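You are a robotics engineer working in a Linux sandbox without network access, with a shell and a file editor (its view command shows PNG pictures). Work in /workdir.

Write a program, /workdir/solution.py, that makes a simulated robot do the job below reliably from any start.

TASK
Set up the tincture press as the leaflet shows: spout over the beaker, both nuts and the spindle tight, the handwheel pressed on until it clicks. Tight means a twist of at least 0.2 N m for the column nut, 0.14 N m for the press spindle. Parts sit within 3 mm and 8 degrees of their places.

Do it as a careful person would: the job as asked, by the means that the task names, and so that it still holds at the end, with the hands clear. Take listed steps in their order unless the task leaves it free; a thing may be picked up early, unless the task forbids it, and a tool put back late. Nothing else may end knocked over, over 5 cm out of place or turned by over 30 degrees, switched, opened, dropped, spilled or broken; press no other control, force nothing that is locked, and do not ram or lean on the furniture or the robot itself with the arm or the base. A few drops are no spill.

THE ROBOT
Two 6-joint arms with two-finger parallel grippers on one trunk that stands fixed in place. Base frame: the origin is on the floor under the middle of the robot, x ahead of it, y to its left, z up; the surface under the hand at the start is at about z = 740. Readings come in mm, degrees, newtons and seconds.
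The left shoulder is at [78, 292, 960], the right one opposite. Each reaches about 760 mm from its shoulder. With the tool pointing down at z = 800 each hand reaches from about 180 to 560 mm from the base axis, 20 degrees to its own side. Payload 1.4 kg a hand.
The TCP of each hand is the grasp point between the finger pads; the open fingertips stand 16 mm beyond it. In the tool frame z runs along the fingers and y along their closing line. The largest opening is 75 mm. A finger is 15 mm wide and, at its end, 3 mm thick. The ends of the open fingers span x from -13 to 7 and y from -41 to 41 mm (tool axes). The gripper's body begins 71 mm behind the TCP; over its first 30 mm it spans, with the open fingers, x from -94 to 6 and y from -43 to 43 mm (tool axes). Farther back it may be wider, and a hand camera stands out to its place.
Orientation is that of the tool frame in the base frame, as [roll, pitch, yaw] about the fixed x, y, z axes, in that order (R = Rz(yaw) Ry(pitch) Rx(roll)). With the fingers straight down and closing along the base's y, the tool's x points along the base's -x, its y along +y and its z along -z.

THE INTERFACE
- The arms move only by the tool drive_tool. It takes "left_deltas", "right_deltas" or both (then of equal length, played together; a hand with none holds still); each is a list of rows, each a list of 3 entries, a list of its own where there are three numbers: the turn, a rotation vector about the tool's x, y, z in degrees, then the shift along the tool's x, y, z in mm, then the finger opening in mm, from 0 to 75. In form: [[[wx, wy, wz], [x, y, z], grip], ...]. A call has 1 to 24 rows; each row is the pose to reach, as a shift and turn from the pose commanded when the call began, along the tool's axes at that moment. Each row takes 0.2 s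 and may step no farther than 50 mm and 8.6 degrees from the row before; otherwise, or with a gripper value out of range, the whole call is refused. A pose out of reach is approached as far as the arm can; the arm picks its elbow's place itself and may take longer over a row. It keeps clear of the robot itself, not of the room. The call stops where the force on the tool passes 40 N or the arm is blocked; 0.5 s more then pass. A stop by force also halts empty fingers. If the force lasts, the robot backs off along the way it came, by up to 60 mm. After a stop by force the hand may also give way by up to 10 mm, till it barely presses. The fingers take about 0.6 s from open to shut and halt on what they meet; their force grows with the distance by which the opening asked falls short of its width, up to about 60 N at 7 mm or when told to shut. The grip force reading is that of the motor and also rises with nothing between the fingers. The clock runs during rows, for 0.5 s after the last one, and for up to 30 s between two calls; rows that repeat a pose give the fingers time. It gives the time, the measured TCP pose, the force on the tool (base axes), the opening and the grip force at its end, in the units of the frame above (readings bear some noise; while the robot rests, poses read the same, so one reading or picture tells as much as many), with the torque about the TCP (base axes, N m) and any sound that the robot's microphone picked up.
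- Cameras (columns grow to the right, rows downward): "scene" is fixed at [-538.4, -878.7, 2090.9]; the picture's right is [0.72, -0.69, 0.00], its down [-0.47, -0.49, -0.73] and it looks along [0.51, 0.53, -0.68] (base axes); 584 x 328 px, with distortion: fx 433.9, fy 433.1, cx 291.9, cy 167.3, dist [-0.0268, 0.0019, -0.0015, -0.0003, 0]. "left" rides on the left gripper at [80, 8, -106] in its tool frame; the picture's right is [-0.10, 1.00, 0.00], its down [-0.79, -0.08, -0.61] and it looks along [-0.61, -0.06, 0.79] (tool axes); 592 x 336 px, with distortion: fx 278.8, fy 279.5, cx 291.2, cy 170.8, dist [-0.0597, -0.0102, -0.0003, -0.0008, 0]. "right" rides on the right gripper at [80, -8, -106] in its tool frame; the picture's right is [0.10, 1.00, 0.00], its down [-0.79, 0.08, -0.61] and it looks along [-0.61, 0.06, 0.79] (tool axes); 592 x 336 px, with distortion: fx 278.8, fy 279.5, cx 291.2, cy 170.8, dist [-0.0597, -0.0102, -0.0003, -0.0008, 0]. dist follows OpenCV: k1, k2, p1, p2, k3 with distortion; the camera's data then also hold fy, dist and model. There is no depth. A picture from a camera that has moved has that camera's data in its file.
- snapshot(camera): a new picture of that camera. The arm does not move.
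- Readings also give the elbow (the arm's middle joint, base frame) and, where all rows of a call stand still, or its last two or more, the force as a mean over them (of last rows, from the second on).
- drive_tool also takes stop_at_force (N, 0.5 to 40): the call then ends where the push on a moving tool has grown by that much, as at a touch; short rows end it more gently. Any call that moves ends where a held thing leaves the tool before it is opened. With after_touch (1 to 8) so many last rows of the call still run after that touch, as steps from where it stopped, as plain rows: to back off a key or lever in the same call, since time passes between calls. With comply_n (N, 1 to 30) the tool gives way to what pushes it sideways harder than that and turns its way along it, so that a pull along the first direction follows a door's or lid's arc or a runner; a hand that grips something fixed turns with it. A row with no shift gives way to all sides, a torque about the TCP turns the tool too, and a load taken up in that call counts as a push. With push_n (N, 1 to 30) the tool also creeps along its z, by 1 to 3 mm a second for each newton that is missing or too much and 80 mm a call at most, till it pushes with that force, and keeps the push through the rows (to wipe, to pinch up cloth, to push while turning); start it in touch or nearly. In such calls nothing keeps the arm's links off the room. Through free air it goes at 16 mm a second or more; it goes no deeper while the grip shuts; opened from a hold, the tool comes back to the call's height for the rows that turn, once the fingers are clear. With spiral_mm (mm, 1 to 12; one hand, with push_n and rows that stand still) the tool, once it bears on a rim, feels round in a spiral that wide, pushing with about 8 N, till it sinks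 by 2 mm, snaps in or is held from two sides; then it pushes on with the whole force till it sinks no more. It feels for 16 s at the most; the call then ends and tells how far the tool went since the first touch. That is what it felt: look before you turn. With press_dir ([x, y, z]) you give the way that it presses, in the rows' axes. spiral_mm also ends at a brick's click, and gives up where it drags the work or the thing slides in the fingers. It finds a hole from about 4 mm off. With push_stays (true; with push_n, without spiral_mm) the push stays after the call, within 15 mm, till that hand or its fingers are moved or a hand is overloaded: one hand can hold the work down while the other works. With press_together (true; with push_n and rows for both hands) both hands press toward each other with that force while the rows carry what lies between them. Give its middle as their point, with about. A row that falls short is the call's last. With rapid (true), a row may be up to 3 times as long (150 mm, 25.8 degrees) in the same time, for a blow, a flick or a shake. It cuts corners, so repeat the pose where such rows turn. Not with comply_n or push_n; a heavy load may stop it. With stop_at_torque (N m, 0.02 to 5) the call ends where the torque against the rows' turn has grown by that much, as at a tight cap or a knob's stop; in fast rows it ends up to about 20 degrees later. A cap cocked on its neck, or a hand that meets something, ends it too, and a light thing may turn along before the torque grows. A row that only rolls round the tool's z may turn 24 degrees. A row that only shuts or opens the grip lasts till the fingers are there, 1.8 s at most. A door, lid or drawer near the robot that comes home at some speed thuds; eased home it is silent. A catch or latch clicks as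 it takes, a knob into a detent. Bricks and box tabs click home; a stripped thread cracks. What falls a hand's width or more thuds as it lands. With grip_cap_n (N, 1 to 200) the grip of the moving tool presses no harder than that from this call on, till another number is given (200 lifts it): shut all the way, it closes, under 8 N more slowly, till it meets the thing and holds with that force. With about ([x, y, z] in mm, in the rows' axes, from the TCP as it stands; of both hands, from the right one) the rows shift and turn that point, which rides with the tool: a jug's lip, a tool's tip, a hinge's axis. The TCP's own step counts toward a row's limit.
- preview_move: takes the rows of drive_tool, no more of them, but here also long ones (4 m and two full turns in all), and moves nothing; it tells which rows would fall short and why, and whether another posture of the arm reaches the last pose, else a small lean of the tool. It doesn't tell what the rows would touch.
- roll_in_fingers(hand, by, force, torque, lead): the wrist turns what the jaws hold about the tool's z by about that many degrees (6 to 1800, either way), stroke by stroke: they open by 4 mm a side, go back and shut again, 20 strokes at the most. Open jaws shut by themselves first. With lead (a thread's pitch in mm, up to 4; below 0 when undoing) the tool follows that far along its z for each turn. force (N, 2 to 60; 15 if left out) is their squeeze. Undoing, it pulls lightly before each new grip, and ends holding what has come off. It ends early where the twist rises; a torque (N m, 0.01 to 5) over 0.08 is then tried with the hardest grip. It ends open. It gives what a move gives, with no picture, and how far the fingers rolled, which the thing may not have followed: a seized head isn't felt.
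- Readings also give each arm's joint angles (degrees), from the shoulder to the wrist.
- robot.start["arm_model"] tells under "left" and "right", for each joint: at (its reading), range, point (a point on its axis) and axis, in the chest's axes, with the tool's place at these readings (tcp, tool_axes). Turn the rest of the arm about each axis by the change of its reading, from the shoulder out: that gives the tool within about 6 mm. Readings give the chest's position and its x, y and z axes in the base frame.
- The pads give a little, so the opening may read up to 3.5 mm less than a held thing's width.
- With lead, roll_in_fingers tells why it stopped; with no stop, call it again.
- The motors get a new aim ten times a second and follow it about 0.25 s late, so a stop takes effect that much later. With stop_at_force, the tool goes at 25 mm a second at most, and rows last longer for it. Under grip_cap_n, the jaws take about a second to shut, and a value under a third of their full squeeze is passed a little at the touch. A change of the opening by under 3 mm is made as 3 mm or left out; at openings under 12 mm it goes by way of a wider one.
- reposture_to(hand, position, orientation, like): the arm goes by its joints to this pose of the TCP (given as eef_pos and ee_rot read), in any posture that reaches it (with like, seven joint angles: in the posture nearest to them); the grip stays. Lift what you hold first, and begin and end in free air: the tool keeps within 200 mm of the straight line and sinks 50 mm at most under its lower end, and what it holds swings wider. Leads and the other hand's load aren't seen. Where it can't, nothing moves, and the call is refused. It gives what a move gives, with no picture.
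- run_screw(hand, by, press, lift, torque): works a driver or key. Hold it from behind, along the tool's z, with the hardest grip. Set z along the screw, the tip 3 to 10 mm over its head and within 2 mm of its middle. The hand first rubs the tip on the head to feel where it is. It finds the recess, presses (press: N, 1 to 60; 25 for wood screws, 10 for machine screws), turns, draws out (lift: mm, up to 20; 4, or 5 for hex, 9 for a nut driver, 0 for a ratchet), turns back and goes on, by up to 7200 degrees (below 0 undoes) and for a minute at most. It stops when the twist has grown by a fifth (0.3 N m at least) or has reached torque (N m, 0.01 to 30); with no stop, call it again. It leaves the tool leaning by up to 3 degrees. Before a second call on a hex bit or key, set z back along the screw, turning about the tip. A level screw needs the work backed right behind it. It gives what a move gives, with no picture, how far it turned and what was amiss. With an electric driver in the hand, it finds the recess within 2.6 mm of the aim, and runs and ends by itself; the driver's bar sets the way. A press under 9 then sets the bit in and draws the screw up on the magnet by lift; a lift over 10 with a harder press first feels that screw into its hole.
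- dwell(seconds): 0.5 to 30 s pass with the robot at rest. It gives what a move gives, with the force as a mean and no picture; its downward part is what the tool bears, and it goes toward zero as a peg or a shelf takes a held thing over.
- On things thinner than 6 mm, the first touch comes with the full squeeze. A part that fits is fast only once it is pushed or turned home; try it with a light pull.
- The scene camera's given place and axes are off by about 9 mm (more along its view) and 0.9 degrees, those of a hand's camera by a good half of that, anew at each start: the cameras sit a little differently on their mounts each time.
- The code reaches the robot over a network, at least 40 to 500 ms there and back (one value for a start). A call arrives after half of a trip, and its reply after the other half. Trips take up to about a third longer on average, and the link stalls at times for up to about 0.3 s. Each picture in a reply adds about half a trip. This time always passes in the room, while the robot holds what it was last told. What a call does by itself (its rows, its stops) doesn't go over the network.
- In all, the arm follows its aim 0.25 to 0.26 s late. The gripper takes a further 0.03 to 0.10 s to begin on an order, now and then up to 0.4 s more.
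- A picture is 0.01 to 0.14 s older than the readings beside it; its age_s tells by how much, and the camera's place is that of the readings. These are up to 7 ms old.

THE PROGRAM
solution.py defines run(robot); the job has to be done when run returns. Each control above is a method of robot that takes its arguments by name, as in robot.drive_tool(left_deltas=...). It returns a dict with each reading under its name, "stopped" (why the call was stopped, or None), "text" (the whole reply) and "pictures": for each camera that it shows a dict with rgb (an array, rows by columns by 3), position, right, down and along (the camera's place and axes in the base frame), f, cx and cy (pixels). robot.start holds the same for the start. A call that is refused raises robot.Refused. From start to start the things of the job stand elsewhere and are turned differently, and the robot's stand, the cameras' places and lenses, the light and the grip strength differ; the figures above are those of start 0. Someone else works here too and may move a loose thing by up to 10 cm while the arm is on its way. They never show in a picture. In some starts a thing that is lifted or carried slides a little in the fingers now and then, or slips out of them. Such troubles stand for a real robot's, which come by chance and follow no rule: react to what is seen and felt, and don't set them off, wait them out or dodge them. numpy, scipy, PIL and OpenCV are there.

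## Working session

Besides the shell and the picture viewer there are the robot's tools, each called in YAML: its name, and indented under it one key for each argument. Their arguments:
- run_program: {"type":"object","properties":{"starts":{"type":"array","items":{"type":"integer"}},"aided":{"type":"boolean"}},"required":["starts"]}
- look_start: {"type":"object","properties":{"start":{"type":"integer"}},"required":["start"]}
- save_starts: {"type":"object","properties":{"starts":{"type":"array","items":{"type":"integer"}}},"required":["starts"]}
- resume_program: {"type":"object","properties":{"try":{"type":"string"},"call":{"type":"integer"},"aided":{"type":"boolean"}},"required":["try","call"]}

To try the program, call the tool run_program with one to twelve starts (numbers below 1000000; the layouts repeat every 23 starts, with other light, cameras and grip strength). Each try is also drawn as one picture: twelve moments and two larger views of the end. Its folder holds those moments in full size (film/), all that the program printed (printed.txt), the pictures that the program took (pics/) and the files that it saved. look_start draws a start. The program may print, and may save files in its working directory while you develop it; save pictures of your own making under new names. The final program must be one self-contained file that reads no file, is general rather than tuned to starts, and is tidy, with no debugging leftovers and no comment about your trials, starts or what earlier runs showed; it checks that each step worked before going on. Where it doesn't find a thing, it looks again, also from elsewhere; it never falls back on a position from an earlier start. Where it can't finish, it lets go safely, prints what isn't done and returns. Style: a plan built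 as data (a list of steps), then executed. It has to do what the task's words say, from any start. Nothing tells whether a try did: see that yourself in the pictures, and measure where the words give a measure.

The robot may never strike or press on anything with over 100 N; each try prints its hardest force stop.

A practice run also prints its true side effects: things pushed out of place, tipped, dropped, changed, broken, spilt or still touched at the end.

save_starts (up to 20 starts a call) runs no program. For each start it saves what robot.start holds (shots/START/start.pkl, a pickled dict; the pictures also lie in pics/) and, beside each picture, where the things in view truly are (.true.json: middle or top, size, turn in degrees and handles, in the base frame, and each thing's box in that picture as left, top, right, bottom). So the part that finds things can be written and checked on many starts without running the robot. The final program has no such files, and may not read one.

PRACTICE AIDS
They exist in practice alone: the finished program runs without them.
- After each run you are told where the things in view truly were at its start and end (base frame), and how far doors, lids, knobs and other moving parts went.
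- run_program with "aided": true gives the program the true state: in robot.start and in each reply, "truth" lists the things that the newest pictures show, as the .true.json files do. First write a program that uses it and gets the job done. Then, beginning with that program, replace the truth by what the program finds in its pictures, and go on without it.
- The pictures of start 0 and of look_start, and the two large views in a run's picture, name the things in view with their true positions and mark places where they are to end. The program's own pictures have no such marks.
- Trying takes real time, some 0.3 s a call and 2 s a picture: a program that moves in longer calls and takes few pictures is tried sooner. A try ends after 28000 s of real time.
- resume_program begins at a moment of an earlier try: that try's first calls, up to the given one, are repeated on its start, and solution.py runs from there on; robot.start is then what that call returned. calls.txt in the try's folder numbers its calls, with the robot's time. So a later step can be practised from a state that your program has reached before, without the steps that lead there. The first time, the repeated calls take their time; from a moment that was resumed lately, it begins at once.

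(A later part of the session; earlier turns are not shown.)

```bash
cd /workdir && cat dev/exp.py dev/mock.py dev/mk2.sh mk.sh dev/nt.sh dev/ld.py dev/off.py dev/truth.py
```

```text
import pickle,traceback,time
np.set_printoptions(precision=1,suppress=True,linewidth=200)
KIND={'press base':'base','small beaker':'beaker','drip pan':'pan','drain plate':'plate','press basket':'basket','herb bundle':'herb','press piston':'piston','pressure block':'block','crossbar':'bar','column nut':'nut','press spindle':'spindle','handwheel':'wheel','screw rest':'rest'}
OUT=open('notes.txt','w')
def note(*a): print(*a,file=OUT,flush=True)
class W: cls=Worker;k=0;tag='';w=None
class Spy:
    def __init__(s,r): s.r=r;s.start=r.start;s.Refused=r.Refused;s.n=0;s.truth={};s.t=0;s.last=[];s.rep=r.start;s.see(r.start)
    def see(s,rep):
        tr=rep.get('truth') or []
        if isinstance(tr,dict):tr=tr.get('things',[])
        s.last=[t for t in tr if t['name'] in KIND] or s.last
        for t in tr:
            if t['name'] in KIND:s.truth[(t['name'],tuple(t['centre'][:2]))]=t
    def __getattr__(s,name):
        def f(**k):
            rep=getattr(s.r,name)(**k);s.n+=1;s.see(rep);s.t=rep.get('time_s',s.t)
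            if name!='snapshot':s.rep=rep
            extra=[l for l in rep['text'].split('\n') if l and not l.startswith(('left','right','time_s','chest'))]
            if extra and name!='snapshot':note('  #',s.n,name,' | '.join(extra)[:400])
            return rep
        return f
def true_things(tr):
    o=[]
    for t in tr:
        k=KIND[t['name']];x,y,z=t['centre'];yaw=t['yaw'];T=on_table(x,y,yaw)
        if k=='pan':T=T@pose(p=[0,11.6,0])
        if k=='spindle':T=lying(k,x,y,yaw)
        o.append(Thing(k,T))
    return o
def align(V,things):
    for a in {v.arm for v in V}:
        q0=np.array([0.,16,82,82,90,0]);B=np.linalg.inv(twists(a.side,q0,forward(a.side,q0)[:3,3]))
        G=grid([0],span(3,3),[0],span(4.5,.9),span(3.6,.9),span(9,1))@B.T;sc=np.zeros(len(G))
        for v in V:
            d=[(t.pose,*v.outline(t,things)) for t in things if v.arm is a]
            if not sum(len(x[1]) for x in d):continue
            P=np.vstack([apply(x[0],x[1]) for x in d]);D=np.vstack([x[2]@x[0][:3,:3].T for x in d]);k=1+len(P)//80;P=P[::k];D=D[::k];uv,n,m=v.linearise(inverse(v.camera()),P,D)
            pts,ax,_=chain(a.side,v.stance.true_joints());Jp=-np.radians(np.cross(ax[None],P[:,None]-pts[None]));Ju=np.einsum('nji,nik->njk',Jp,m)
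            sc+=k*v.edge_score(uv+np.einsum('sj,njk->snk',G,Ju),n,2.5).sum(1)
        a.offset=a.offset+G[sc.argmax()]
def overlay(v,things,S=2,gam=.7):
    im=cv2.resize((255*(v.rgb/255.)**gam).astype(np.uint8),None,fx=S,fy=S,interpolation=cv2.INTER_CUBIC)
    for t in things:
        P,D,w=v.outline(t,things)
        if not len(P):continue
        T=t.pose;uv,n,m=v.linearise(inverse(v.camera()),apply(T,P),D@T[:3,:3].T);d,c=v.find_edges(uv,n,w,2)
        for p,ok in zip(uv,(c>.2)&(np.abs(d)<1.2)):cv2.circle(im,tuple(((p+.5)*S-.5).round().astype(int).tolist()),1,(0,255,0) if ok else (255,0,0),-1)
    return im[::-1,::-1]
def keyname(k):
    w=W.w
    return None if k is None else ('t',w.things.index(k)) if isinstance(k,Thing) else ('a',k.side) if isinstance(k,Arm) else ('s',k.arm.side) if isinstance(k,Stance) else ('m',[a.side for a in w.arms if a.mount is k][0])
def keep(tag,views):
    w=W.w;n=W.r.n
    for v in views:cv2.imwrite(f'o{n:03d}_{tag}_{v.arm.side[0]}.jpg',overlay(v,w.things)[...,::-1])
    pickle.dump(dict(tag=tag,n=n,cams=[(v.arm.side,v.camera(),v.stance.joints) for v in views],arms={a.side:(a.offset,a.mount.local,a.nominal,a.stance.joints,a.stance.play,a.stance.opening,a.aim,a.grip,a.droop,keyname(a.held)) for a in w.arms},things=[(t.kind,t.local,keyname(t.parent),t.pose) for t in w.things],keys=[keyname(k) for k in w.belief.keys],P=w.belief.P,beyond=w.room.beyond.astype(np.float16),truth=W.r.last),open(f's{n:03d}.pkl','wb'))
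def tell(t):
    c=t.middle if t.kind!='pan' else apply(t.pose,[0,-11.6,11]);tr=sorted([x for x in W.r.last if KIND[x['name']]==t.kind],key=lambda x:norm(x['centre']-c))
    return f'{t.kind} s{t.support:.2f} '+(f"err{c-tr[0]['centre']} t{tilt_of(t.pose):.1f}/{tr[0]['tilt']}" if tr else '')
_see=Worker.see
def see(self,arms,*wanted,**k):
    r=_see(self,arms,*wanted,**k);keep(W.tag or 'see',self.views);note('see #',W.r.n,W.tag,arms[0].side[0],*[tell(t) for t in wanted]);return r
Worker.see=see
def setup(robot):
    W.r=r=Spy(robot);W.w=w=W.cls(r);L,R=w.arms;V=[]
    for a in w.arms:
        p=a.pose[:3,3];p[2]=max(p[2],995);a.regain(solve(a.side,hand_pose(p,0,8 if p[2]<1010 else 15)))
    for pair in (((337,460,-30,0),(337,-140,-30,0)),((380,300,-35,3),(380,-380,-60,8)),((260,330,10,0),(280,-340,0,0)),((337,140,25,0),(337,-460,30,0))):
        drive({a:(a.pace(np.array([a.aim,q]))+[q],None) for a,(x,y,yaw,pit) in zip(w.arms,pair) for q in [solve(a.side,hand_pose([x,y,1000],yaw,pit))]})
        V+=[L.look(),R.look()]
    for a in w.arms:a.mount.local=find_mount([v for v in V if v.arm is a],a.nominal)
    for i,v in enumerate(V):v.cover_robot(V[i^1].stance)
    for t in true_things(r.truth.values()):w.belief.put(t,None,t.local,2*ON_TABLE)
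    align(V,w.things);B=w.belief
    for v in V[:-2]:B.reset(v.stance,PLAY)
    for a in w.arms:B.reset(a,.1*offset_prior(a.side))
    for rep in range(2):
        for t in sorted(w.things,key=lambda t:-t.shape.radius):t.support=max([B.match(v,t,.5) for v in V])
    for v in V[:-2]:B.forget(v.stance)
    for a in w.arms:B.P[B.block(a),B.block(a)]+=.3*offset_prior(a.side)*0+np.eye(6)*.1
    w.room.mark_free();note('offsets',L.offset,R.offset,*[tell(t) for t in w.things]);keep('survey',V[-2:])
    return w
def restore(robot,path):
    d=pickle.load(open(path,'rb'));W.r=r=Spy(robot);r.n=d['n'];W.w=w=W.cls.__new__(W.cls);w.belief=B=Belief();w.things=B.things;w.room=Room(w.things);w.room.beyond=d['beyond'].astype(np.float32);w.link=Link(r);w.arms=[];K={None:None}
    w.things+=[Thing(k,l) for k,l,o,_ in d['things']]
    for i,t in enumerate(w.things):K['t',i]=t
    for h in SIGN:
        a=Arm.__new__(Arm);a.robot=w.link;a.side=h;a.belief=B;a.offset,m,a.nominal,j,play,op,a.aim,a.grip,a.droop,held=d['arms'][h];a.mount=Mount(m);a.stance=Stance(a,j,op,play);a.held=K[held];w.arms.append(a);K['a',h]=a;K['s',h]=a.stance;K['m',h]=a.mount
    w.arms[0].other,w.arms[1].other=w.arms[::-1]
    for t,x in zip(w.things,d['things']):t.parent=K[x[2]]
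    B.keys=[K[k] for k in d['keys']];B.P=d['P'];return w
def get(k,i=0): return [t for t in W.w.things if t.kind==k][i]
def st(a,tag,T=None):
    rep=W.r.rep;note(' ',tag,'#',W.r.n,'t',W.r.t,a.side[0],'at',a.pose[:3,3],'' if T is None else f'err {a.pose[:3,3]-T[:3,3]}','defl',a.aim+a.sag-a.joints,'W',a.wrench(a.pose[:3,3]).round(2).tolist(),'open',a.stance.opening,rep[a.side+'_grasp_force'])
def guard(f):
    def run(robot):
        try:f(robot)
        except Exception:note(traceback.format_exc());print('EXC')
    return run
_drive=drive;LOG=open('drives.pkl','wb')
def drive(moves,**k):
    pre={a:(a.joints,a.aim) for a in moves}
    try:return _drive(moves,**k)
    finally:
        for a in moves:pickle.dump(dict(n=W.r.n,side=a.side,before=pre[a],rows=np.array(moves[a][0]),after=a.joints,held=a.held and a.held.kind,by=traceback.extract_stack()[-3].name),LOG);LOG.flush()
# kinematic stand-in for the robot: python dev/mock.py LAYOUT [scene-parity]; runs solution.py in tmp/mock/LAYOUT
import os;os.environ['OPENBLAS_NUM_THREADS']=os.environ['OMP_NUM_THREADS']='1'
import sys,pickle,time,types,numpy as np,cv2;cv2.setNumThreads(1);sys.path.insert(0,'/workdir/dev')
from truth import truth,KIND
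L=int(sys.argv[1]);d=f'/workdir/tmp/mock/{L}';os.makedirs(d,exist_ok=True);os.chdir(d)
S=types.ModuleType('S');sys.modules['S']=S;exec(compile(open(os.environ.get('SOL','/workdir/solution.py')).read(),'solution.py','exec'),S.__dict__);globals().update({k:v for k,v in S.__dict__.items() if k[0]!='_' and k not in('KIND','d','S','L')})
NAME={v:k for k,v in KIND.items()};rng=np.random.default_rng(L)
HOME=dict(beaker=[(0,-45.5,20)],pan=[(0,22,62)],plate=[(0,22,65)],basket=[(0,22,65)],herb=[(0,22,75)],piston=[(0,22,123)],block=[(0,22,148)],bar=[(0,22,178.5)],nut=[(72,22,196.3),(-72,22,196.3)],spindle=[(0,22,170)],wheel=[(0,22,243)])
import warnings;warnings.simplefilter('ignore',UserWarning)
ENTRY=dict(beaker=4,pan=6,plate=21,basket=12,herb=60,piston=12,block=5,bar=26.5,nut=8.7,spindle=30,wheel=12)
class Mock:
    class Refused(Exception):pass
    def __init__(s):
        s.start=pickle.load(open(f'/workdir/shots/{L}/start.pkl','rb'));s.t=0;s.n=0;s.pics=0;s.q={h:read_joints(s.start,h) for h in SIGN};s.cmd={h:forward(h,s.q[h]) for h in SIGN};s.op={h:75. for h in SIGN};s.held={h:None for h in SIGN};s.things=[];s.said=set();s.cpu=time.process_time();s.on={}
        s.mount={h:inverse(s.cmd[h])@picture_pose(s.start['pictures'][h]) for h in SIGN}
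        if len(sys.argv)>2:s.start['pictures']['scene']['rgb']=np.array([int(sys.argv[2])])
        for k,x,y,yaw in truth(L):
            if k=='leaflet':continue
            T=on_table(x,y,yaw)
            if k=='pan':T=T@pose(p=[0,11.6,0])
            if k=='spindle':T=lying(k,x,y,yaw)
            s.things.append(Thing(k,T))
        s.base=[t for t in s.things if t.kind=='base'][0];s.start['truth']=s.truth()
    def truth(s):
        o=[]
        for t in s.things:
            T=t.pose;c=apply(T,np.array([0,-11.6,11.])) if t.kind=='pan' else t.middle;o.append(dict(name=NAME[t.kind],centre=c.round().tolist(),yaw=round(float(bearing(-T[:3,2]) if t.kind=='spindle' and tilt_of(T)>45 else yaw_of(T))),tilt=round(float(tilt_of(T)))))
        return o
    def say(s,key,*a):
        if key not in s.said:s.said.add(key);print(f'  [{s.n} {getattr(getattr(S,"W",None),"tag","")}]',*key,*a)
    def reply(s,text=''):
        r=dict(stopped=None,text=text,time_s=s.t,truth=s.truth())
        for h in SIGN:T=forward(h,s.q[h]);r.update({h+'_eef_pos':T[:3,3].tolist(),h+'_ee_rot':Rotation.from_matrix(T[:3,:3]).as_euler('xyz',degrees=True).tolist(),h+'_opening':s.op[h],h+'_grasp_force':0,h+'_torque':[0,0,0],h+'_ft_force':[0,0,0]})
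        return r
    def tick(s,dt):s.n+=1;c=time.process_time();s.t+=dt+c-s.cpu;s.cpu=c
    def snapshot(s,camera):
        s.tick(.4);s.pics+=1;p=dict(s.start['pictures'][camera])
        if camera!='scene':C=forward(camera,s.q[camera])@s.mount[camera];p.update(position=C[:3,3],right=C[:3,0],down=C[:3,1],along=C[:3,2])
        return dict(pictures={camera:p},text='',stopped=None,truth=s.truth())
    def reposture_to(s,hand,position,orientation,like=None):
        s.tick(1);s.go(hand,pose(Rotation.from_euler('xyz',orientation,degrees=True).as_matrix(),position),s.op[hand] if not s.held[hand] else 0);return s.reply()
    def home(s,t):
        p=apply(inverse(s.base.pose),t.position)
        return next((np.array(x) for x in HOME.get(t.kind,[]) if norm(p[:2]-x[:2])<5),None)
    def go(s,h,T,grip):
        s.cmd[h]=T;q=solve(h,T)
        if slack(q)<-6.5:s.say(('beyond reach',h,s.n//5),q.round())
        s.q[h]=np.clip(q,LOW,HIGH)+SAG;H=forward(h,s.q[h]);text='';t=s.held[h][0] if s.held[h] else None
        if t is not None:
            _,local,width=s.held[h];N=H@local;x=s.home(t)
            if t is s.base:
                c=apply(inverse(local),np.array([0,0,5.]));a=apply(t.pose,c);b=apply(H,np.array([0,0,5.]));m=t.position;turn=wrap(bearing(b-m)-bearing(a-m))*.5;M=turned(t.pose,turn,m);t.local=shifted(M,(b-apply(M,c))*[1,1,0])
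            elif t.kind in('nut','spindle') and x is not None and t.position[2]-TABLE-x[2]<(8.8 if t.kind=='nut' else 16) and (t in s.on or N[2,3]<t.position[2]):
                z=s.on.setdefault(t,8.7 if t.kind=='nut' else 15);a=wrap(yaw_of(N)-yaw_of(t.pose));z2=z+a/360*3;B=s.base.pose
                s.on[t]=max(z2,0);P=pose(rot_z(yaw_of(N)),apply(B,x+[0,0,s.on[t]]));s.q[h]=solve(h,P@pose(rot_z(3. if z2<0 else 0))@inverse(local));t.parent=s.base;t.local=inverse(B)@P
            else:
                floor=TABLE-apply(N,t.shape.skin)[:,2].min()
                if x is not None and t.position[2]>TABLE+10 and N[2,3]<TABLE+x[2]+ENTRY[t.kind]:
                    floor=TABLE+x[2]-N[2,3];N=pose(rot_z(yaw_of(N)),apply(s.base.pose,x+[0,0,max(0,-floor)]));s.q[h]=solve(h,N@inverse(local));text='a click' if t.kind=='wheel' and floor>25 else ''
                elif floor>0:N=raised(N,floor);s.q[h]=solve(h,N@inverse(local))
                t.parent=None;t.local=N
            if grip>width+1:
                s.held[h]=None;x=s.home(t)
                if t is s.base or t in s.on:pass
                elif x is not None:t.local=pose(rot_z(yaw_of(inverse(s.base.pose)@t.pose)),x);t.parent=s.base
                else:
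                    fall=apply(t.pose,t.shape.skin)[:,2].min()-TABLE
                    if fall>8:s.say(('DROPPED',t.kind,s.n),round(fall))
                    t.local=raised(t.pose,-fall) if t.kind=='spindle' else on_table(*t.position[:2],yaw_of(t.pose))
        if s.held[h] is None:
            if grip<s.op[h]-.5:
                ys=np.arange(-s.op[h]/2,s.op[h]/2,.25);pad=np.array([[[x,y,z] for y in ys] for x,z in((0,12),(0,4),(-8,4),(-3,-4),(5,8),(-8,12))])
                for t in sorted(s.things,key=lambda t:t.kind in('base','bar')):
                    hit=ys[(t.shape.distance(apply(inverse(t.pose)@H,pad.reshape(-1,3)))<.1).reshape(6,-1).any(0)]
                    if len(hit) and hit[-1]-hit[0]>grip:
                        grip=hit[-1]-hit[0];s.held[h]=(t,shifted(inverse(H)@t.pose,[0,-(hit[0]+hit[-1])/2*(t.parent is None and t is not s.base),0]),grip);break
            s.op[h]=grip
        P,R=arm_balls(h,s.q[h],s.op[h]);o=[k for k in SIGN if k!=h][0];P2,R2=arm_balls(o,s.q[o],s.op[o]);a,b=R>5,R2>5;tag=getattr(getattr(S,"W",None),"tag","")
        gap=(norm(P[a][:,None]-P2[b])-R[a][:,None]-R2[b]).min()
        if gap<58:s.say(('arms near',tag),round(gap))
        gap=(PLATFORM.distance(P[6:])-R[6:]-np.where(R[6:]>34,16,0)).min()
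        if gap<0:s.say(('platform',tag),round(gap))
        for t in s.things:
            if not(s.held[h] and t is s.held[h][0]) and (gap:=(t.shape.distance(apply(inverse(t.pose),P))-R).min())<-1.5 and t.kind!=tag:s.say(('touch',t.kind,tag),round(gap,1))
            if s.held[h] and t is not s.held[h][0] and t.parent is None and t is not s.base and t.shape.distance(apply(inverse(t.pose)@s.held[h][0].pose,s.held[h][0].shape.skin)).min()<0:s.say(('load hits',t.kind,tag))
        return text
    def drive_tool(s,left_deltas=None,right_deltas=None,**k):
        rows={h:r for h,r in(('left',left_deltas),('right',right_deltas)) if r};C={h:s.cmd[h] for h in rows};n=len(next(iter(rows.values())));assert 1<=n<=24;text=''
        for i in range(n):
            for h,r in rows.items():
                T=C[h]@pose(rot(r[i][0]),r[i][1]);assert row_length(s.cmd[h],T,50,8.6)<=1 and 0<=r[i][2]<=75,'row too long';text+=s.go(h,T,r[i][2])
        s.tick(.2*n+.75);return s.reply(text)
M=Mock()
def match(self,view,thing,needed=.4,guesses=None):
    if len(view.outline(thing,self.things)[0])<14:return 0.
    c=min([t for t in M.things if t.kind==thing.kind],key=lambda t:norm(t.middle-thing.middle))
    if norm(c.middle-thing.middle)>(14 if thing.kind!='herb' else 25):return .1
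    T=c.pose
    if thing.kind not in('base','bar','pan','rest'):z=thing.pose[:3,2];a=np.cross(z,T[:3,2]);T=pose(rot(np.degrees(a))@thing.pose[:3,:3],T[:3,3])
    elif thing.kind=='bar' and T[:3,0]@thing.pose[:3,0]<0:T=T@pose(rot_z(180))
    thing.local=T if thing.parent is None else inverse(thing.parent.pose)@T;self.reset(thing,np.full(6,.3));return .8
S.Belief.match=match;S.find_mount=lambda views,nominal:nominal;S.align=lambda *a:None
if hasattr(S,'keep'):S.keep=lambda *a:None
if hasattr(S,'find_parts'):S.MOCK=M;exec(open('/workdir/dev/mock_find.py').read())
S.run(M);print(f'L{L} t {M.t:.0f} calls {M.n} pics {M.pics} cpu {time.process_time():.0f} not home:',[t.kind for t in M.things if t.kind in HOME and (t.parent is None or M.on.get(t,0)>0)])
# usage: mk2.sh "L parity" ... ; runs mocks two at a time
printf '%s\n' "$@" | xargs -P2 -I{} sh -c 'set -- {}; python dev/mock.py {} > tmp/m$1.txt 2>&1'
for a in "$@"; do set -- $a; cat tmp/m$1.txt | tail -${N:-12}; grep -h "FAIL\|SETB\|Error" tmp/mock/$1/notes.txt | cut -c1-150; done
cat src/[a-y]_*.py dev/exp.py $(for f in "$@"; do echo dev/$f.py; done) > solution.py; python -m py_compile solution.py
# usage: nt.sh run-prefix starts... ; compact notes
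p=$1; shift
for s in "$@"; do echo "== $s"; grep -v '^offsets\|^see #\|^  File\|^    \S\|^     *[~^]\|^Traceback' runs/${p}_start$s/notes.txt | sed 's/np.float64//g;s/  */ /g;s/\[ /[/g' | cut -c1-${C:-170}; done
from off import *
def picfile(run,n):
    snaps=[int(l.split()[0]) for l in open(f'/workdir/runs/{run}/calls.txt') if 'snapshot' in l]
    pics=sorted([f for f in glob.glob(f'/workdir/runs/{run}/pics/*.png') if 'scene' not in f and not f.split('/')[-1].startswith('000')],key=lambda f:int(f.split('/')[-1].split('_')[0]))
    return pics[snaps.index(n)-len(snaps)]
def state(run,n):
    d=pickle.load(open(f'/workdir/runs/{run}/s{n:03d}.pkl','rb'));arms={}
    for h in SIGN:
        a=Arm.__new__(Arm);a.side=h;a.offset,m,a.nominal,j,play,op,a.aim,a.grip,a.droop,held=d['arms'][h];a.mount=Mount(m);a.stance=Stance(a,j,op,play);arms[h]=a
    things=[Thing(k,l) for k,l,o,_ in d['things']];K={None:None,**{('t',i):t for i,t in enumerate(things)}}
    for h,a in arms.items():K['a',h]=a;K['s',h]=a.stance;K['m',h]=a.mount;a.held=K[d['arms'][h][-1]];a.other=arms['left' if h=='right' else 'right']
    for t,x in zip(things,d['things']):t.parent=K[x[2]]
    B=Belief();B.things+=things;B.keys=[K[k] for k in d['keys']];B.P=d['P'];V=[]
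    for i,(h,_,_) in enumerate(d['cams']):
        v=View(load(picfile(run,n-len(d["cams"])+1+i)),arms[h].stance);v.cover_robot(arms[h].other.stance);V.append(v)
    B.truth=d['truth'];B.arms=arms;B.get=lambda k,i=0:[t for t in things if t.kind==k][i]
    return B,V
import sys,glob,pickle,time;sys.path.insert(0,'/workdir/dev')
for f in sorted(glob.glob('/workdir/src/[a-y]_*.py')): exec(compile(open(f).read(),f,'exec'))
from truth import truth,load
from PIL import Image
import vis0
np.set_printoptions(precision=2,suppress=True,linewidth=220)
def true_things(s):
    o=[]
    for k,x,y,yaw in truth(s):
        if k=='leaflet':continue
        T=on_table(x,y,yaw)
        if k=='pan':T=T@pose(p=[0,11.6,0])
        if k=='spindle':T=lying(k,x,y,yaw)
        o.append(Thing(k,T))
    return o
def overlay(v,things,S=2,others=None,gam=.7,cov=False):
    im=cv2.resize((255*(v.rgb/255.)**gam).astype(np.uint8),None,fx=S,fy=S,interpolation=cv2.INTER_CUBIC)
    if cov:
        for c in cv2.findContours(v.covered,cv2.RETR_LIST,cv2.CHAIN_APPROX_SIMPLE)[0]:cv2.polylines(im,[c*S],True,(255,255,0))
    for t in things:
        P,D,w=v.outline(t,things if others is None else others)
        if not len(P):continue
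        T=t.pose;uv,n,m=v.linearise(inverse(v.camera()),apply(T,P),D@T[:3,:3].T);d,c=v.find_edges(uv,n,w,2)
        for p,ok in zip(uv,(c>.2)&(np.abs(d)<1.2)):cv2.circle(im,tuple(((p+.5)*S-.5).round().astype(int).tolist()),1,(0,255,0) if ok else (255,0,0),-1)
    return im[::-1,::-1]
def tile(ims,cols,out='tmp/a.png'):
    ims=list(ims)+[0*ims[0]]*(-len(ims)%cols);Image.fromarray(np.vstack([np.hstack(ims[i:i+cols]) for i in range(0,len(ims),cols)])).save(out)
import json,glob,numpy as np
from PIL import Image
KIND={'press base':'base','small beaker':'beaker','drip pan':'pan','drain plate':'plate','press basket':'basket','herb bundle':'herb','press piston':'piston','pressure block':'block','crossbar':'bar','column nut':'nut','press spindle':'spindle','handwheel':'wheel','screw rest':'rest','leaflet':'leaflet'}
LEAF={0:(698,-18,-90),2:(791,173,-91),3:(794,-17,-88),5:(819,276,-88),8:(751,-132,-94),11:(772,-92,-96),13:(766,-229,-93),20:(793,128,-86)}
def truth(s):
    s%=23;T={}
    for c in ('scene','left','right'):
        for t in json.load(open(f'/workdir/shots/{s}/pics/000_{c}.true.json'))['things']:
            if t['name'] in KIND:T[(t['name'],tuple(t['centre']))]=(KIND[t['name']],t['centre'][0],t['centre'][1],t['yaw'])
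    o=list(T.values())
    if s==19:o.append(('rest',588,-450,-90))
    if s in LEAF and not any(t[0]=='leaflet' for t in o):o.append(('leaflet',*LEAF[s]))
    return o
def load(f):
    d=json.load(open(f[:-4]+'.json'));d['rgb']=np.array(Image.open(f).convert('RGB'));return d
```

View /workdir/start0/pics/000_scene.png

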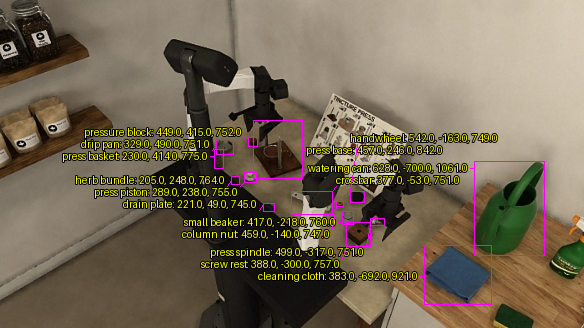

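```bash
cd /workdir && ls runs | tr '\n' ' '; ls runs/017_start*/ | head -30; cat src/[a-y]_*.py > tmp/sol.py && python -m py_compile tmp/sol.py && echo ok; python -m pyflakes tmp/sol.py 2>&1 | head; cat dev/x7.py | head -60
```

```text
003_start1 004_start1 005_start11 006_start1 007_start1 008_start1 009_start1 009_start2 010_start0 010_start11 010_start13 010_start15 010_start18 010_start19 010_start2 010_start20 010_start3 010_start5 010_start7 010_start8 011_start17 011_start6 012_start1 012_start14 012_start20 012_start6 013_start1 013_start13 013_start21 013_start7 014_start0 014_start12 014_start13 014_start21 014_start6 014_start7 015_start3 016_start0 016_start13 016_start14 016_start21 016_start23 016_start29 016_start36 016_start6 016_start7 016_start8 017_start0 017_start13 017_start14 017_start23 017_start6 017_start7 017_start8 runs/017_start0/:
calls.txt
drives.pkl
film
film.png
notes.txt
o014_survey_l.jpg
o014_survey_r.jpg
o017_bar_l.jpg
o019_bar_l.jpg
o022_bar_l.jpg
o025_bar_l.jpg
o029_bar_l.jpg
o029_bar_r.jpg
o032_bar_l.jpg
o032_bar_r.jpg
o035_bar_l.jpg
o035_bar_r.jpg
o038_bar_l.jpg
o038_bar_r.jpg
o041_bar_l.jpg
o041_bar_r.jpg
o044_bar_l.jpg
o044_bar_r.jpg
o047_bar_l.jpg
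o047_bar_r.jpg
o050_bar_l.jpg
o050_bar_r.jpg
o053_bar_l.jpg
o053_bar_r.jpg
ok
python3.13: No module named pyflakes
import os
@dataclass
class Seat:
    on: str
    at: tuple
    height: float
    entry: float
    slack: float = 1.1
    drop: float = 0.0
    holes: tuple = (0.0,)
    sink: float = 4.0
SEATS=dict(beaker=Seat('base',BEAKER_RING,20,4),pan=Seat('base',PEDESTAL,62,6),plate=Seat('pan',(0,0),65,21,1.6),basket=Seat('plate',(0,0),65,12),herb=Seat('basket',(0,0),75,60,2.5,29),
  piston=Seat('basket',(0,0),123,12),block=Seat('piston',(0,0),148,5),bar=Seat('base',PEDESTAL,178.5,26.5,holes=(-72,72),sink=6),nut=Seat('base',COLUMNS[0],196.3,8.7),spindle=Seat('bar',(0,0),170,30.5),wheel=Seat('spindle',(0,0),243,12))
def tr(t):
    c=sorted([x for x in W.r.last if KIND[x['name']]==t.kind],key=lambda x:norm(x['centre']-t.middle))
    return (c[0]['centre'][2]-740,c[0]['yaw'],c[0]['tilt']) if c else None
def rel(t,S):
    D=inverse(S)@t.pose;return D[:3,3],rotvec(D[:3,:3])
def fmt(t,S):
    p,r=rel(t,S);return f'rel {p} {r[:2]} s{t.support:.2f} {tr(t)}'
def place(seat,yaw=0,h=0):
    on=get(seat.on);p=apply(on.pose,np.r_[seat.at,on.shape.height if seat.on!='base' else 0]);return pose(rot_z(yaw_of(get('base').pose)+yaw),[p[0],p[1],TABLE+seat.height+h])
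def look(w,eyes,t,seat,slip=0):
    if slip and isinstance(t.parent,Arm):w.belief.let_slip(t,slip)
    return w.see(eyes,*dict.fromkeys([get('base'),get(seat.on),t]))
def watch(w,arm,seat):
    o=arm.other;q=w.room.vantage(o,apply(place(seat),grid(seat.holes,[0],seat.entry+np.array([-12,-4,4,12,20.]))))
    if q is None:note('no vantage');return [arm]
    w.travel(o,q,0);return [arm,o]
def enter(w,arm,t,seat,yaw,observe,check=True):
    S=lambda h=0:place(seat,yaw,h);goal=lambda h:S(h)@inverse(t.local);entry=seat.entry
    w.travel(arm,goal(entry+16));eyes=watch(w,arm,seat) if observe else [arm];look(w,eyes,t,seat,1)
    note(' #',W.r.n,'hover',fmt(t,S()),'pitch',round(180-tilt_of(arm.pose)),'reach',round(norm(t.position[:2]-shoulder(arm.side)[:2])))
    for trial in range(3):
        for k in range(4):
            arc=twists(arm.side,arm.stance.true_joints(),t.position)[:3,1]
            e=arm.settle(forward(arm.side,solve(arm.side,goal(entry))+np.array([0,5/arc[2],0,0,0,0])),speed=8);look(w,eyes,t,seat,.3)
            pts=np.outer(seat.holes,[1,0,0.]);off=apply(t.pose,pts)-apply(S(entry),pts);up=off[:,2].mean();err=norm((off-arc*up/arc[2])[:,:2]).max()
            note(' #',W.r.n,'settle',f'{np.abs(e).max():.1f} err {err:.1f}',fmt(t,S()))
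            if err<seat.slack+.2*k:break
        q=arm.aim.copy();q[1]=arm.joints[1]-(up+4)/arc[2]-arm.sag[1]+STICTION[1]*arm.friction[1]+.3
        arm.run(list(np.linspace(arm.aim,q,6)[1:])+[q]);look(w,eyes,t,seat,.5);note(' #',W.r.n,'touch',fmt(t,S()),'lag',(arm.aim+arm.sag-arm.joints))
        to=max(entry-seat.sink,0) if seat.holes[0] or not check else seat.drop
        arm.push(goal(to),t.position,0 if seat.drop else 4);look(w,eyes,t,seat,1);note(' #',W.r.n,'press',fmt(t,S()),'lag',(arm.aim+arm.sag-arm.joints))
        if rel(t,S())[0][2]<to+3 or not check:return eyes
        arm.glide(goal(entry+8),speed=8)
        if len(eyes)==1:eyes=watch(w,arm,seat)
        look(w,eyes,t,seat,1)
    raise Setback('not in')
def take(w,t,seat):
    for k in range(3):
        try:
            arm=w.fetch(t,place(seat,0,seat.drop)@turns_of(t),seat.entry+14-seat.drop);note('  in hand',t.local[:3,3],'open',arm.opening,tr(t),f's{t.support:.2f}');return arm
        except Setback as e:
            note('SETBACK',e)
            if not ('not where' in str(e) or 'missed' in str(e)) or k==2:raise
            for a in w.arms:
                if a.pose[2,3]<900:a.jaws(min(75,HANDLING[t.kind].width+HANDLING[t.kind].gap),3);a.glide(backed_off(a.pose,60));w.see([a])
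            refind(w,t)
def refind(w,t):
```

```bash
cd /workdir && df -h . | tail -1; du -sh runs; cat dev/x5a.py; grep -h -i -A14 "in hand" runs/017_start0/notes.txt | tail -32 | cut -c1-200; sed -n 100,153p dev/x7.py | cut -c1-260
```

```text
/dev/vda        252G  2.6G   79G   4% /
1.1G	runs
@guard
def run(robot):
    w=setup(robot);base=get('base');bush=base.position[0]>520 or abs(base.position[1]+225)<25
    note('bush',bush)
    for k in range(2):
        try:do_bar(w,bush);break
        except Setback as e:
            if 'not where' not in str(e) or k:raise
            refind(w)
    nuts=sorted([x for x in w.things if x.kind=='nut'],key=lambda x:x.position[0])
    cols=sorted(COLUMNS,key=lambda c:apply(base.pose,np.r_[c,0])[0])
    do_thread(w,nuts[0],(*cols[0],196.3),8.7,22,(.3,.45,.6,.8,1.1))
    do_thread(w,get('spindle'),(0,22,170),30.5,36,(.25,.4))
    do_wheel(w)
--
  in hand [60.9  0.2 21.6] open 24.8 (57.0, -171.0, 83) s0.78
  sweep -60.0 22.5
see # 457 spindle r base s0.89 err[-1.   1.7  0.9] t0.2/0 bar s0.77 err[-0.5  1.8  1. ] t0.1/0 spindle s0.72 err[-0.8  4.4  1.9] t3.7/2
 # 457 hover rel [-10.4   2.1  32.7] [2.7 2.6] s0.72 (243.0, -66.0, 2) pitch 77 reach 659
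see # 460 spindle r base s0.89 err[-1.   1.7  0.9] t0.2/0 bar s0.79 err[-0.5  1.8  1. ] t0.1/0 spindle s0.77 err[-0.3  2.9  2. ] t0.3/3
 # 460 settle 0.6 err 1.6 rel [-1.3 -1.  31.7] [0.1 0.3] s0.77 (242.0, -65.0, 3)
see # 463 spindle r base s0.87 err[-1.   1.7  0.9] t0.2/0 bar s0.77 err[-0.6  1.8  1. ] t0.1/0 spindle s0.73 err[0.2 3.5 1.8] t0.2/4
 # 463 settle 0.3 err 0.9 rel [-0.3 -0.9 29.4] [-0.2 -0.1] s0.73 (240.0, -65.0, 4)
see # 466 spindle r base s0.86 err[-1.   1.7  0.9] t0.2/0 bar s0.85 err[-0.6  1.7  1. ] t0.1/0 spindle s0.69 err[-0.9  3.2  1.9] t0.6/3
 # 466 touch rel [ 0.  -0.5 21.5] [0.4 0.4] s0.69 (232.0, -65.0, 3) lag [ 0.1  1.2  0.2 -0.2  0.   0.1]
see # 469 spindle r base s0.76 err[1.  1.7 0.9] t0.2/0 bar s0.83 err[0.4 1.7 1. ] t0.1/0 spindle s0.62 err[1.2 3.1 1.3] t1.4/0
 # 469 press rel [ 0.3 -1.  14.9] [-0.1  1.4] s0.62 (226.0, -66.0, 0) lag [-0.4  1.1  0.8  4.  -0.1  0.3]
see # 472 spindle r base s0.78 err[1.  1.7 0.9] t0.2/0 bar s0.96 err[0.4 1.7 1. ] t0.1/0 spindle s0.67 err[1.5 3.1 1.4] t1.6/0
 # 472 down rel [ 0.8 -1.5 15.1] [-0.9  1.3] s0.67 (226.0, -65.0, 0)
see # 475 spindle r base s0.00 err[0.9 1.6 0.9] t0.2/0 bar s0.93 err[0.3 1.7 1. ] t0.1/0 spindle s0.63 err[2.9 0.8 2.4] t2.6/0
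--
  in hand [10.6  1.3 18.3] open 56.4 (42.0, -32.0, 1) s0.68
  cost 0.1
see # 697 wheel l base s0.00 err[1.3 1.9 0.9] t0.2/0 spindle s0.73 err[0.8 2.7 2.1] t0.8/0 wheel s0.65 err[2.  3.4 0.4] t1.6/3
 # 697 hover rel [-3.  -3.6 38.1] [-1.3 -1. ] s0.65 (286.0, 5.0, 3) pitch 47 reach 374
see # 700 wheel l base s0.00 err[1.4 1.9 0.9] t0.2/0 spindle s0.76 err[1.  2.4 1.8] t0.7/0 wheel s0.81 err[1.  3.4 1.3] t0.9/2
 # 700 settle 0.1 err 0.5 rel [-0.5  0.5 17.9] [-0.2 -0.8] s0.81 (265.0, 6.0, 2)
see # 703 wheel l base s0.00 err[1.4 1.9 0.9] t0.2/0 spindle s0.61 err[1.  2.5 1.7] t0.8/0 wheel s0.71 err[ 1.6  3.4 -0.6] t1.3/1
 # 703 touch rel [0.9 1.5 6.1] [1.  0.7] s0.71 (255.0, 6.0, 1) lag [-0.   1.3  0.1  0.1 -0.2  0.1]
see # 706 wheel l base s0.00 err[1.4 1.9 0.9] t0.2/0 spindle s0.62 err[1.1 2.5 1.8] t0.8/0 wheel s0.66 err[ 1.8  4.4 -1.4] t1.1/1
 # 706 press rel [ 0.2  2.5 -0.7] [1.  0.3] s0.66 (249.0, 7.0, 1) lag [ 0.1  0.   0.8  3.2 -0.4  0.2]
see # 709 wheel l base s0.00 err[1.4 1.9 0.9] t0.2/0 spindle s0.62 err[1.1 2.5 1.8] t0.7/0 wheel s0.66 err[ 2.   4.8 -0.7] t1.2/1
 # 709 press 7 rel [ 0.4  2.8 -3. ] [1.2 0.4] s0.66 (246.0, 7.0, 1) [-0.3, -0.9, 3.2]
see # 712 wheel l base s0.42 err[1.4 1.9 0.9] t0.2/0 spindle s0.77 err[1.1 2.5 1.8] t0.5/0 wheel s0.64 err[ 2.3  4.7 -1. ] t1.2/2
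 # 712 press 11 rel [ 0.7  2.6 -3.3] [1.2 0.1] s0.64 (246.0, 7.0, 2) [0.7, -0.7, 8.6]
see # 715 wheel l base s0.46 err[1.3 1.9 0.9] t0.2/0 spindle s0.70 err[1.1 2.5 1.7] t0.5/0 wheel s0.69 err[ 2.5  4.9 -1.4] t1.4/2
        if k==0:
            old,back=grip,(lo,hi);grips=pinch(3,6,np.arange(0,91,10.)) if t.kind=='nut' else pinch(59,7,np.arange(0,91,10.))
            g,lo,hi=sweeps(w,arm,t,raised(S(),-6 if t.kind=='nut' else -12),grips,h.width+12);grip=grips[g];note('   regrip pitch',g*10,lo,hi)
            arm.run(stroke(arm,S(),old,*back,0,8));arm.glide(backed_off(arm.pose,30),speed=10);w.travel(arm,backed_off(S()@pose(rot_z(hi))@grip,30));look(w,[arm],t,seat);arm.glide(S()@pose(rot_z(hi))@grip,speed=10)
        else:arm.run(stroke(arm,S(),grip,lo,hi,0,8))
        look(w,[arm],t,seat);z=rel(t,place(seat))[0][2]
        note(f' #{W.r.n} stroke {k} total {total:.0f} lag {lag:.1f} Tz {tq[2]}',jl,f'zh {zh:.1f}',fmt(t,place(seat)));tight+=lag>2.2 and k>0
        if z>seat.entry+3 or tr(t) and tr(t)[2]>12 or tr(t) and tr(t)[0]<150:raise Setback('off')
        if k<2 or tight>1 or norm(arm.pose[:3,3]-(S()@pose(rot_z(hi))@grip)[:3,3])>3:arm.settle(S()@pose(rot_z(hi))@grip)
        if tight>1:break
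        arm.jaws(0,3,grip_cap_n=force)
        if abs(arm.opening-h.width)>4:raise Setback(f'open {arm.opening}')
    return grip,S(),hi
def wind(w,arm,t,S,torques):
    arm.jaws(0,4,grip_cap_n=60);axis=S[:3,3]+[0,0,arm.pose[2,3]-S[2,3]]
    for tq in torques:
        for rep in range(2):
            y0=arm.pose;q=arm.joints+arm.strain(axis,torque=(0,0,-tq));arm.run(list(np.linspace(arm.aim,q-arm.sag,3)[1:])+arm.shaken(q,1.2,6))
            note(' #',W.r.n,'wind',tq,'turned',rotvec(arm.pose[:3,:3]@y0[:3,:3].T),'Tz',arm.wrench(axis)[5].round(2),W.r.rep[arm.side+'_torque'])
        w.see([arm]);note('   ',tr(t))
    arm.relax();arm.jaws(HANDLING[t.kind].width+12,3);arm.glide(backed_off(arm.pose,30),speed=10)
def do_thread(w,t,seat,n,force,torques,observe=True):
    W.tag=t.kind;arm=take(w,t,seat)
    _,lo,hi=sweeps(w,arm,t,place(seat,0,seat.entry),inverse(t.local)[None],HANDLING[t.kind].width+12,18);note('  sweep',lo,hi)
    eyes=enter(w,arm,t,seat,hi,observe,False)
    if t.kind=='spindle':
        arm.push(place(seat,hi,10)@inverse(t.local),t.position,3);look(w,eyes,t,seat,1);note(' #',W.r.n,'down',fmt(t,place(seat)))
    grip,S,hi=screw(w,arm,t,seat,hi,lo,n,force,eyes);wind(w,arm,t,S,torques)
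def do_wheel(w):
    t=get('wheel');W.tag='wheel';seat=SEATS['wheel'];seat.height=get('spindle').position[2]-740+73
    arm=take(w,t,seat);yaw=best_turn(w,arm,t,seat);eyes=enter(w,arm,t,seat,yaw,True,False);goal=lambda:place(seat,yaw,max(0,rel(t,place(seat))[0][2]-2))@inverse(t.local)
    for f in (7,11,15,20,25,30):
        q=arm.joints_for(goal())+arm.strain(t.position,(0,0,-f));txt=arm.run(list(np.linspace(arm.aim,q,6)[1:])+arm.shaken(q,1.2,6));look(w,eyes,t,seat,1);note(' #',W.r.n,'press',f,fmt(t,place(seat,yaw)),W.r.rep[arm.side+'_ft_force'])
        if 'click' in txt:break
    release(w,arm,t,seat,yaw,eyes)
def attempt(w,f,*a,**k):
    try:f(w,*a,**k);note('DONE',W.tag,W.r.t);return True
    except Setback as e:
        note('FAILED',W.tag,e,W.r.t)
        for arm in w.arms:
            try:
                if arm.held:
                    t=arm.held;arm.glide(raised(arm.pose,35),speed=8);w.set_down(arm,on_table(*w.free_spots(t)[0][:2],yaw_of(t.pose))@HANDLING[t.kind].resting)
                elif norm(arm.pose[:2,3]-get('base').position[:2])<130:arm.jaws(min(75,arm.opening+14),3);arm.glide(backed_off(arm.pose,40))
            except Setback as e:note('   recover',e)
        if any(a.held for a in w.arms):raise
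@guard
def run(robot):
    w=setup(robot);base=get('base');mode=int(robot.start['pictures']['scene']['rgb'].sum())%2;note('mode',mode,{k:v for k,v in os.environ.items() if 'THREAD' in k})
    if mode:all(attempt(w,do_simple,k) for k in 'beaker pan plate basket herb piston block'.split())
    if not attempt(w,do_simple,'bar',True):return
    nuts=sorted([x for x in w.things if x.kind=='nut'],key=lambda x:x.position[0]);cols=sorted(COLUMNS,key=lambda c:apply(base.pose,np.r_[c,0])[0])
    for i in range(2-mode):attempt(w,do_thread,nuts[i],Seat('base',cols[i],196.3,8.7),22,(20,12)[i],(.3,.45,.6,.8,1.1) if i else (.3,.45))
    if attempt(w,do_thread,get('spindle'),SEATS['spindle'],32,15,(.25,.4)):attempt(w,do_wheel)
```

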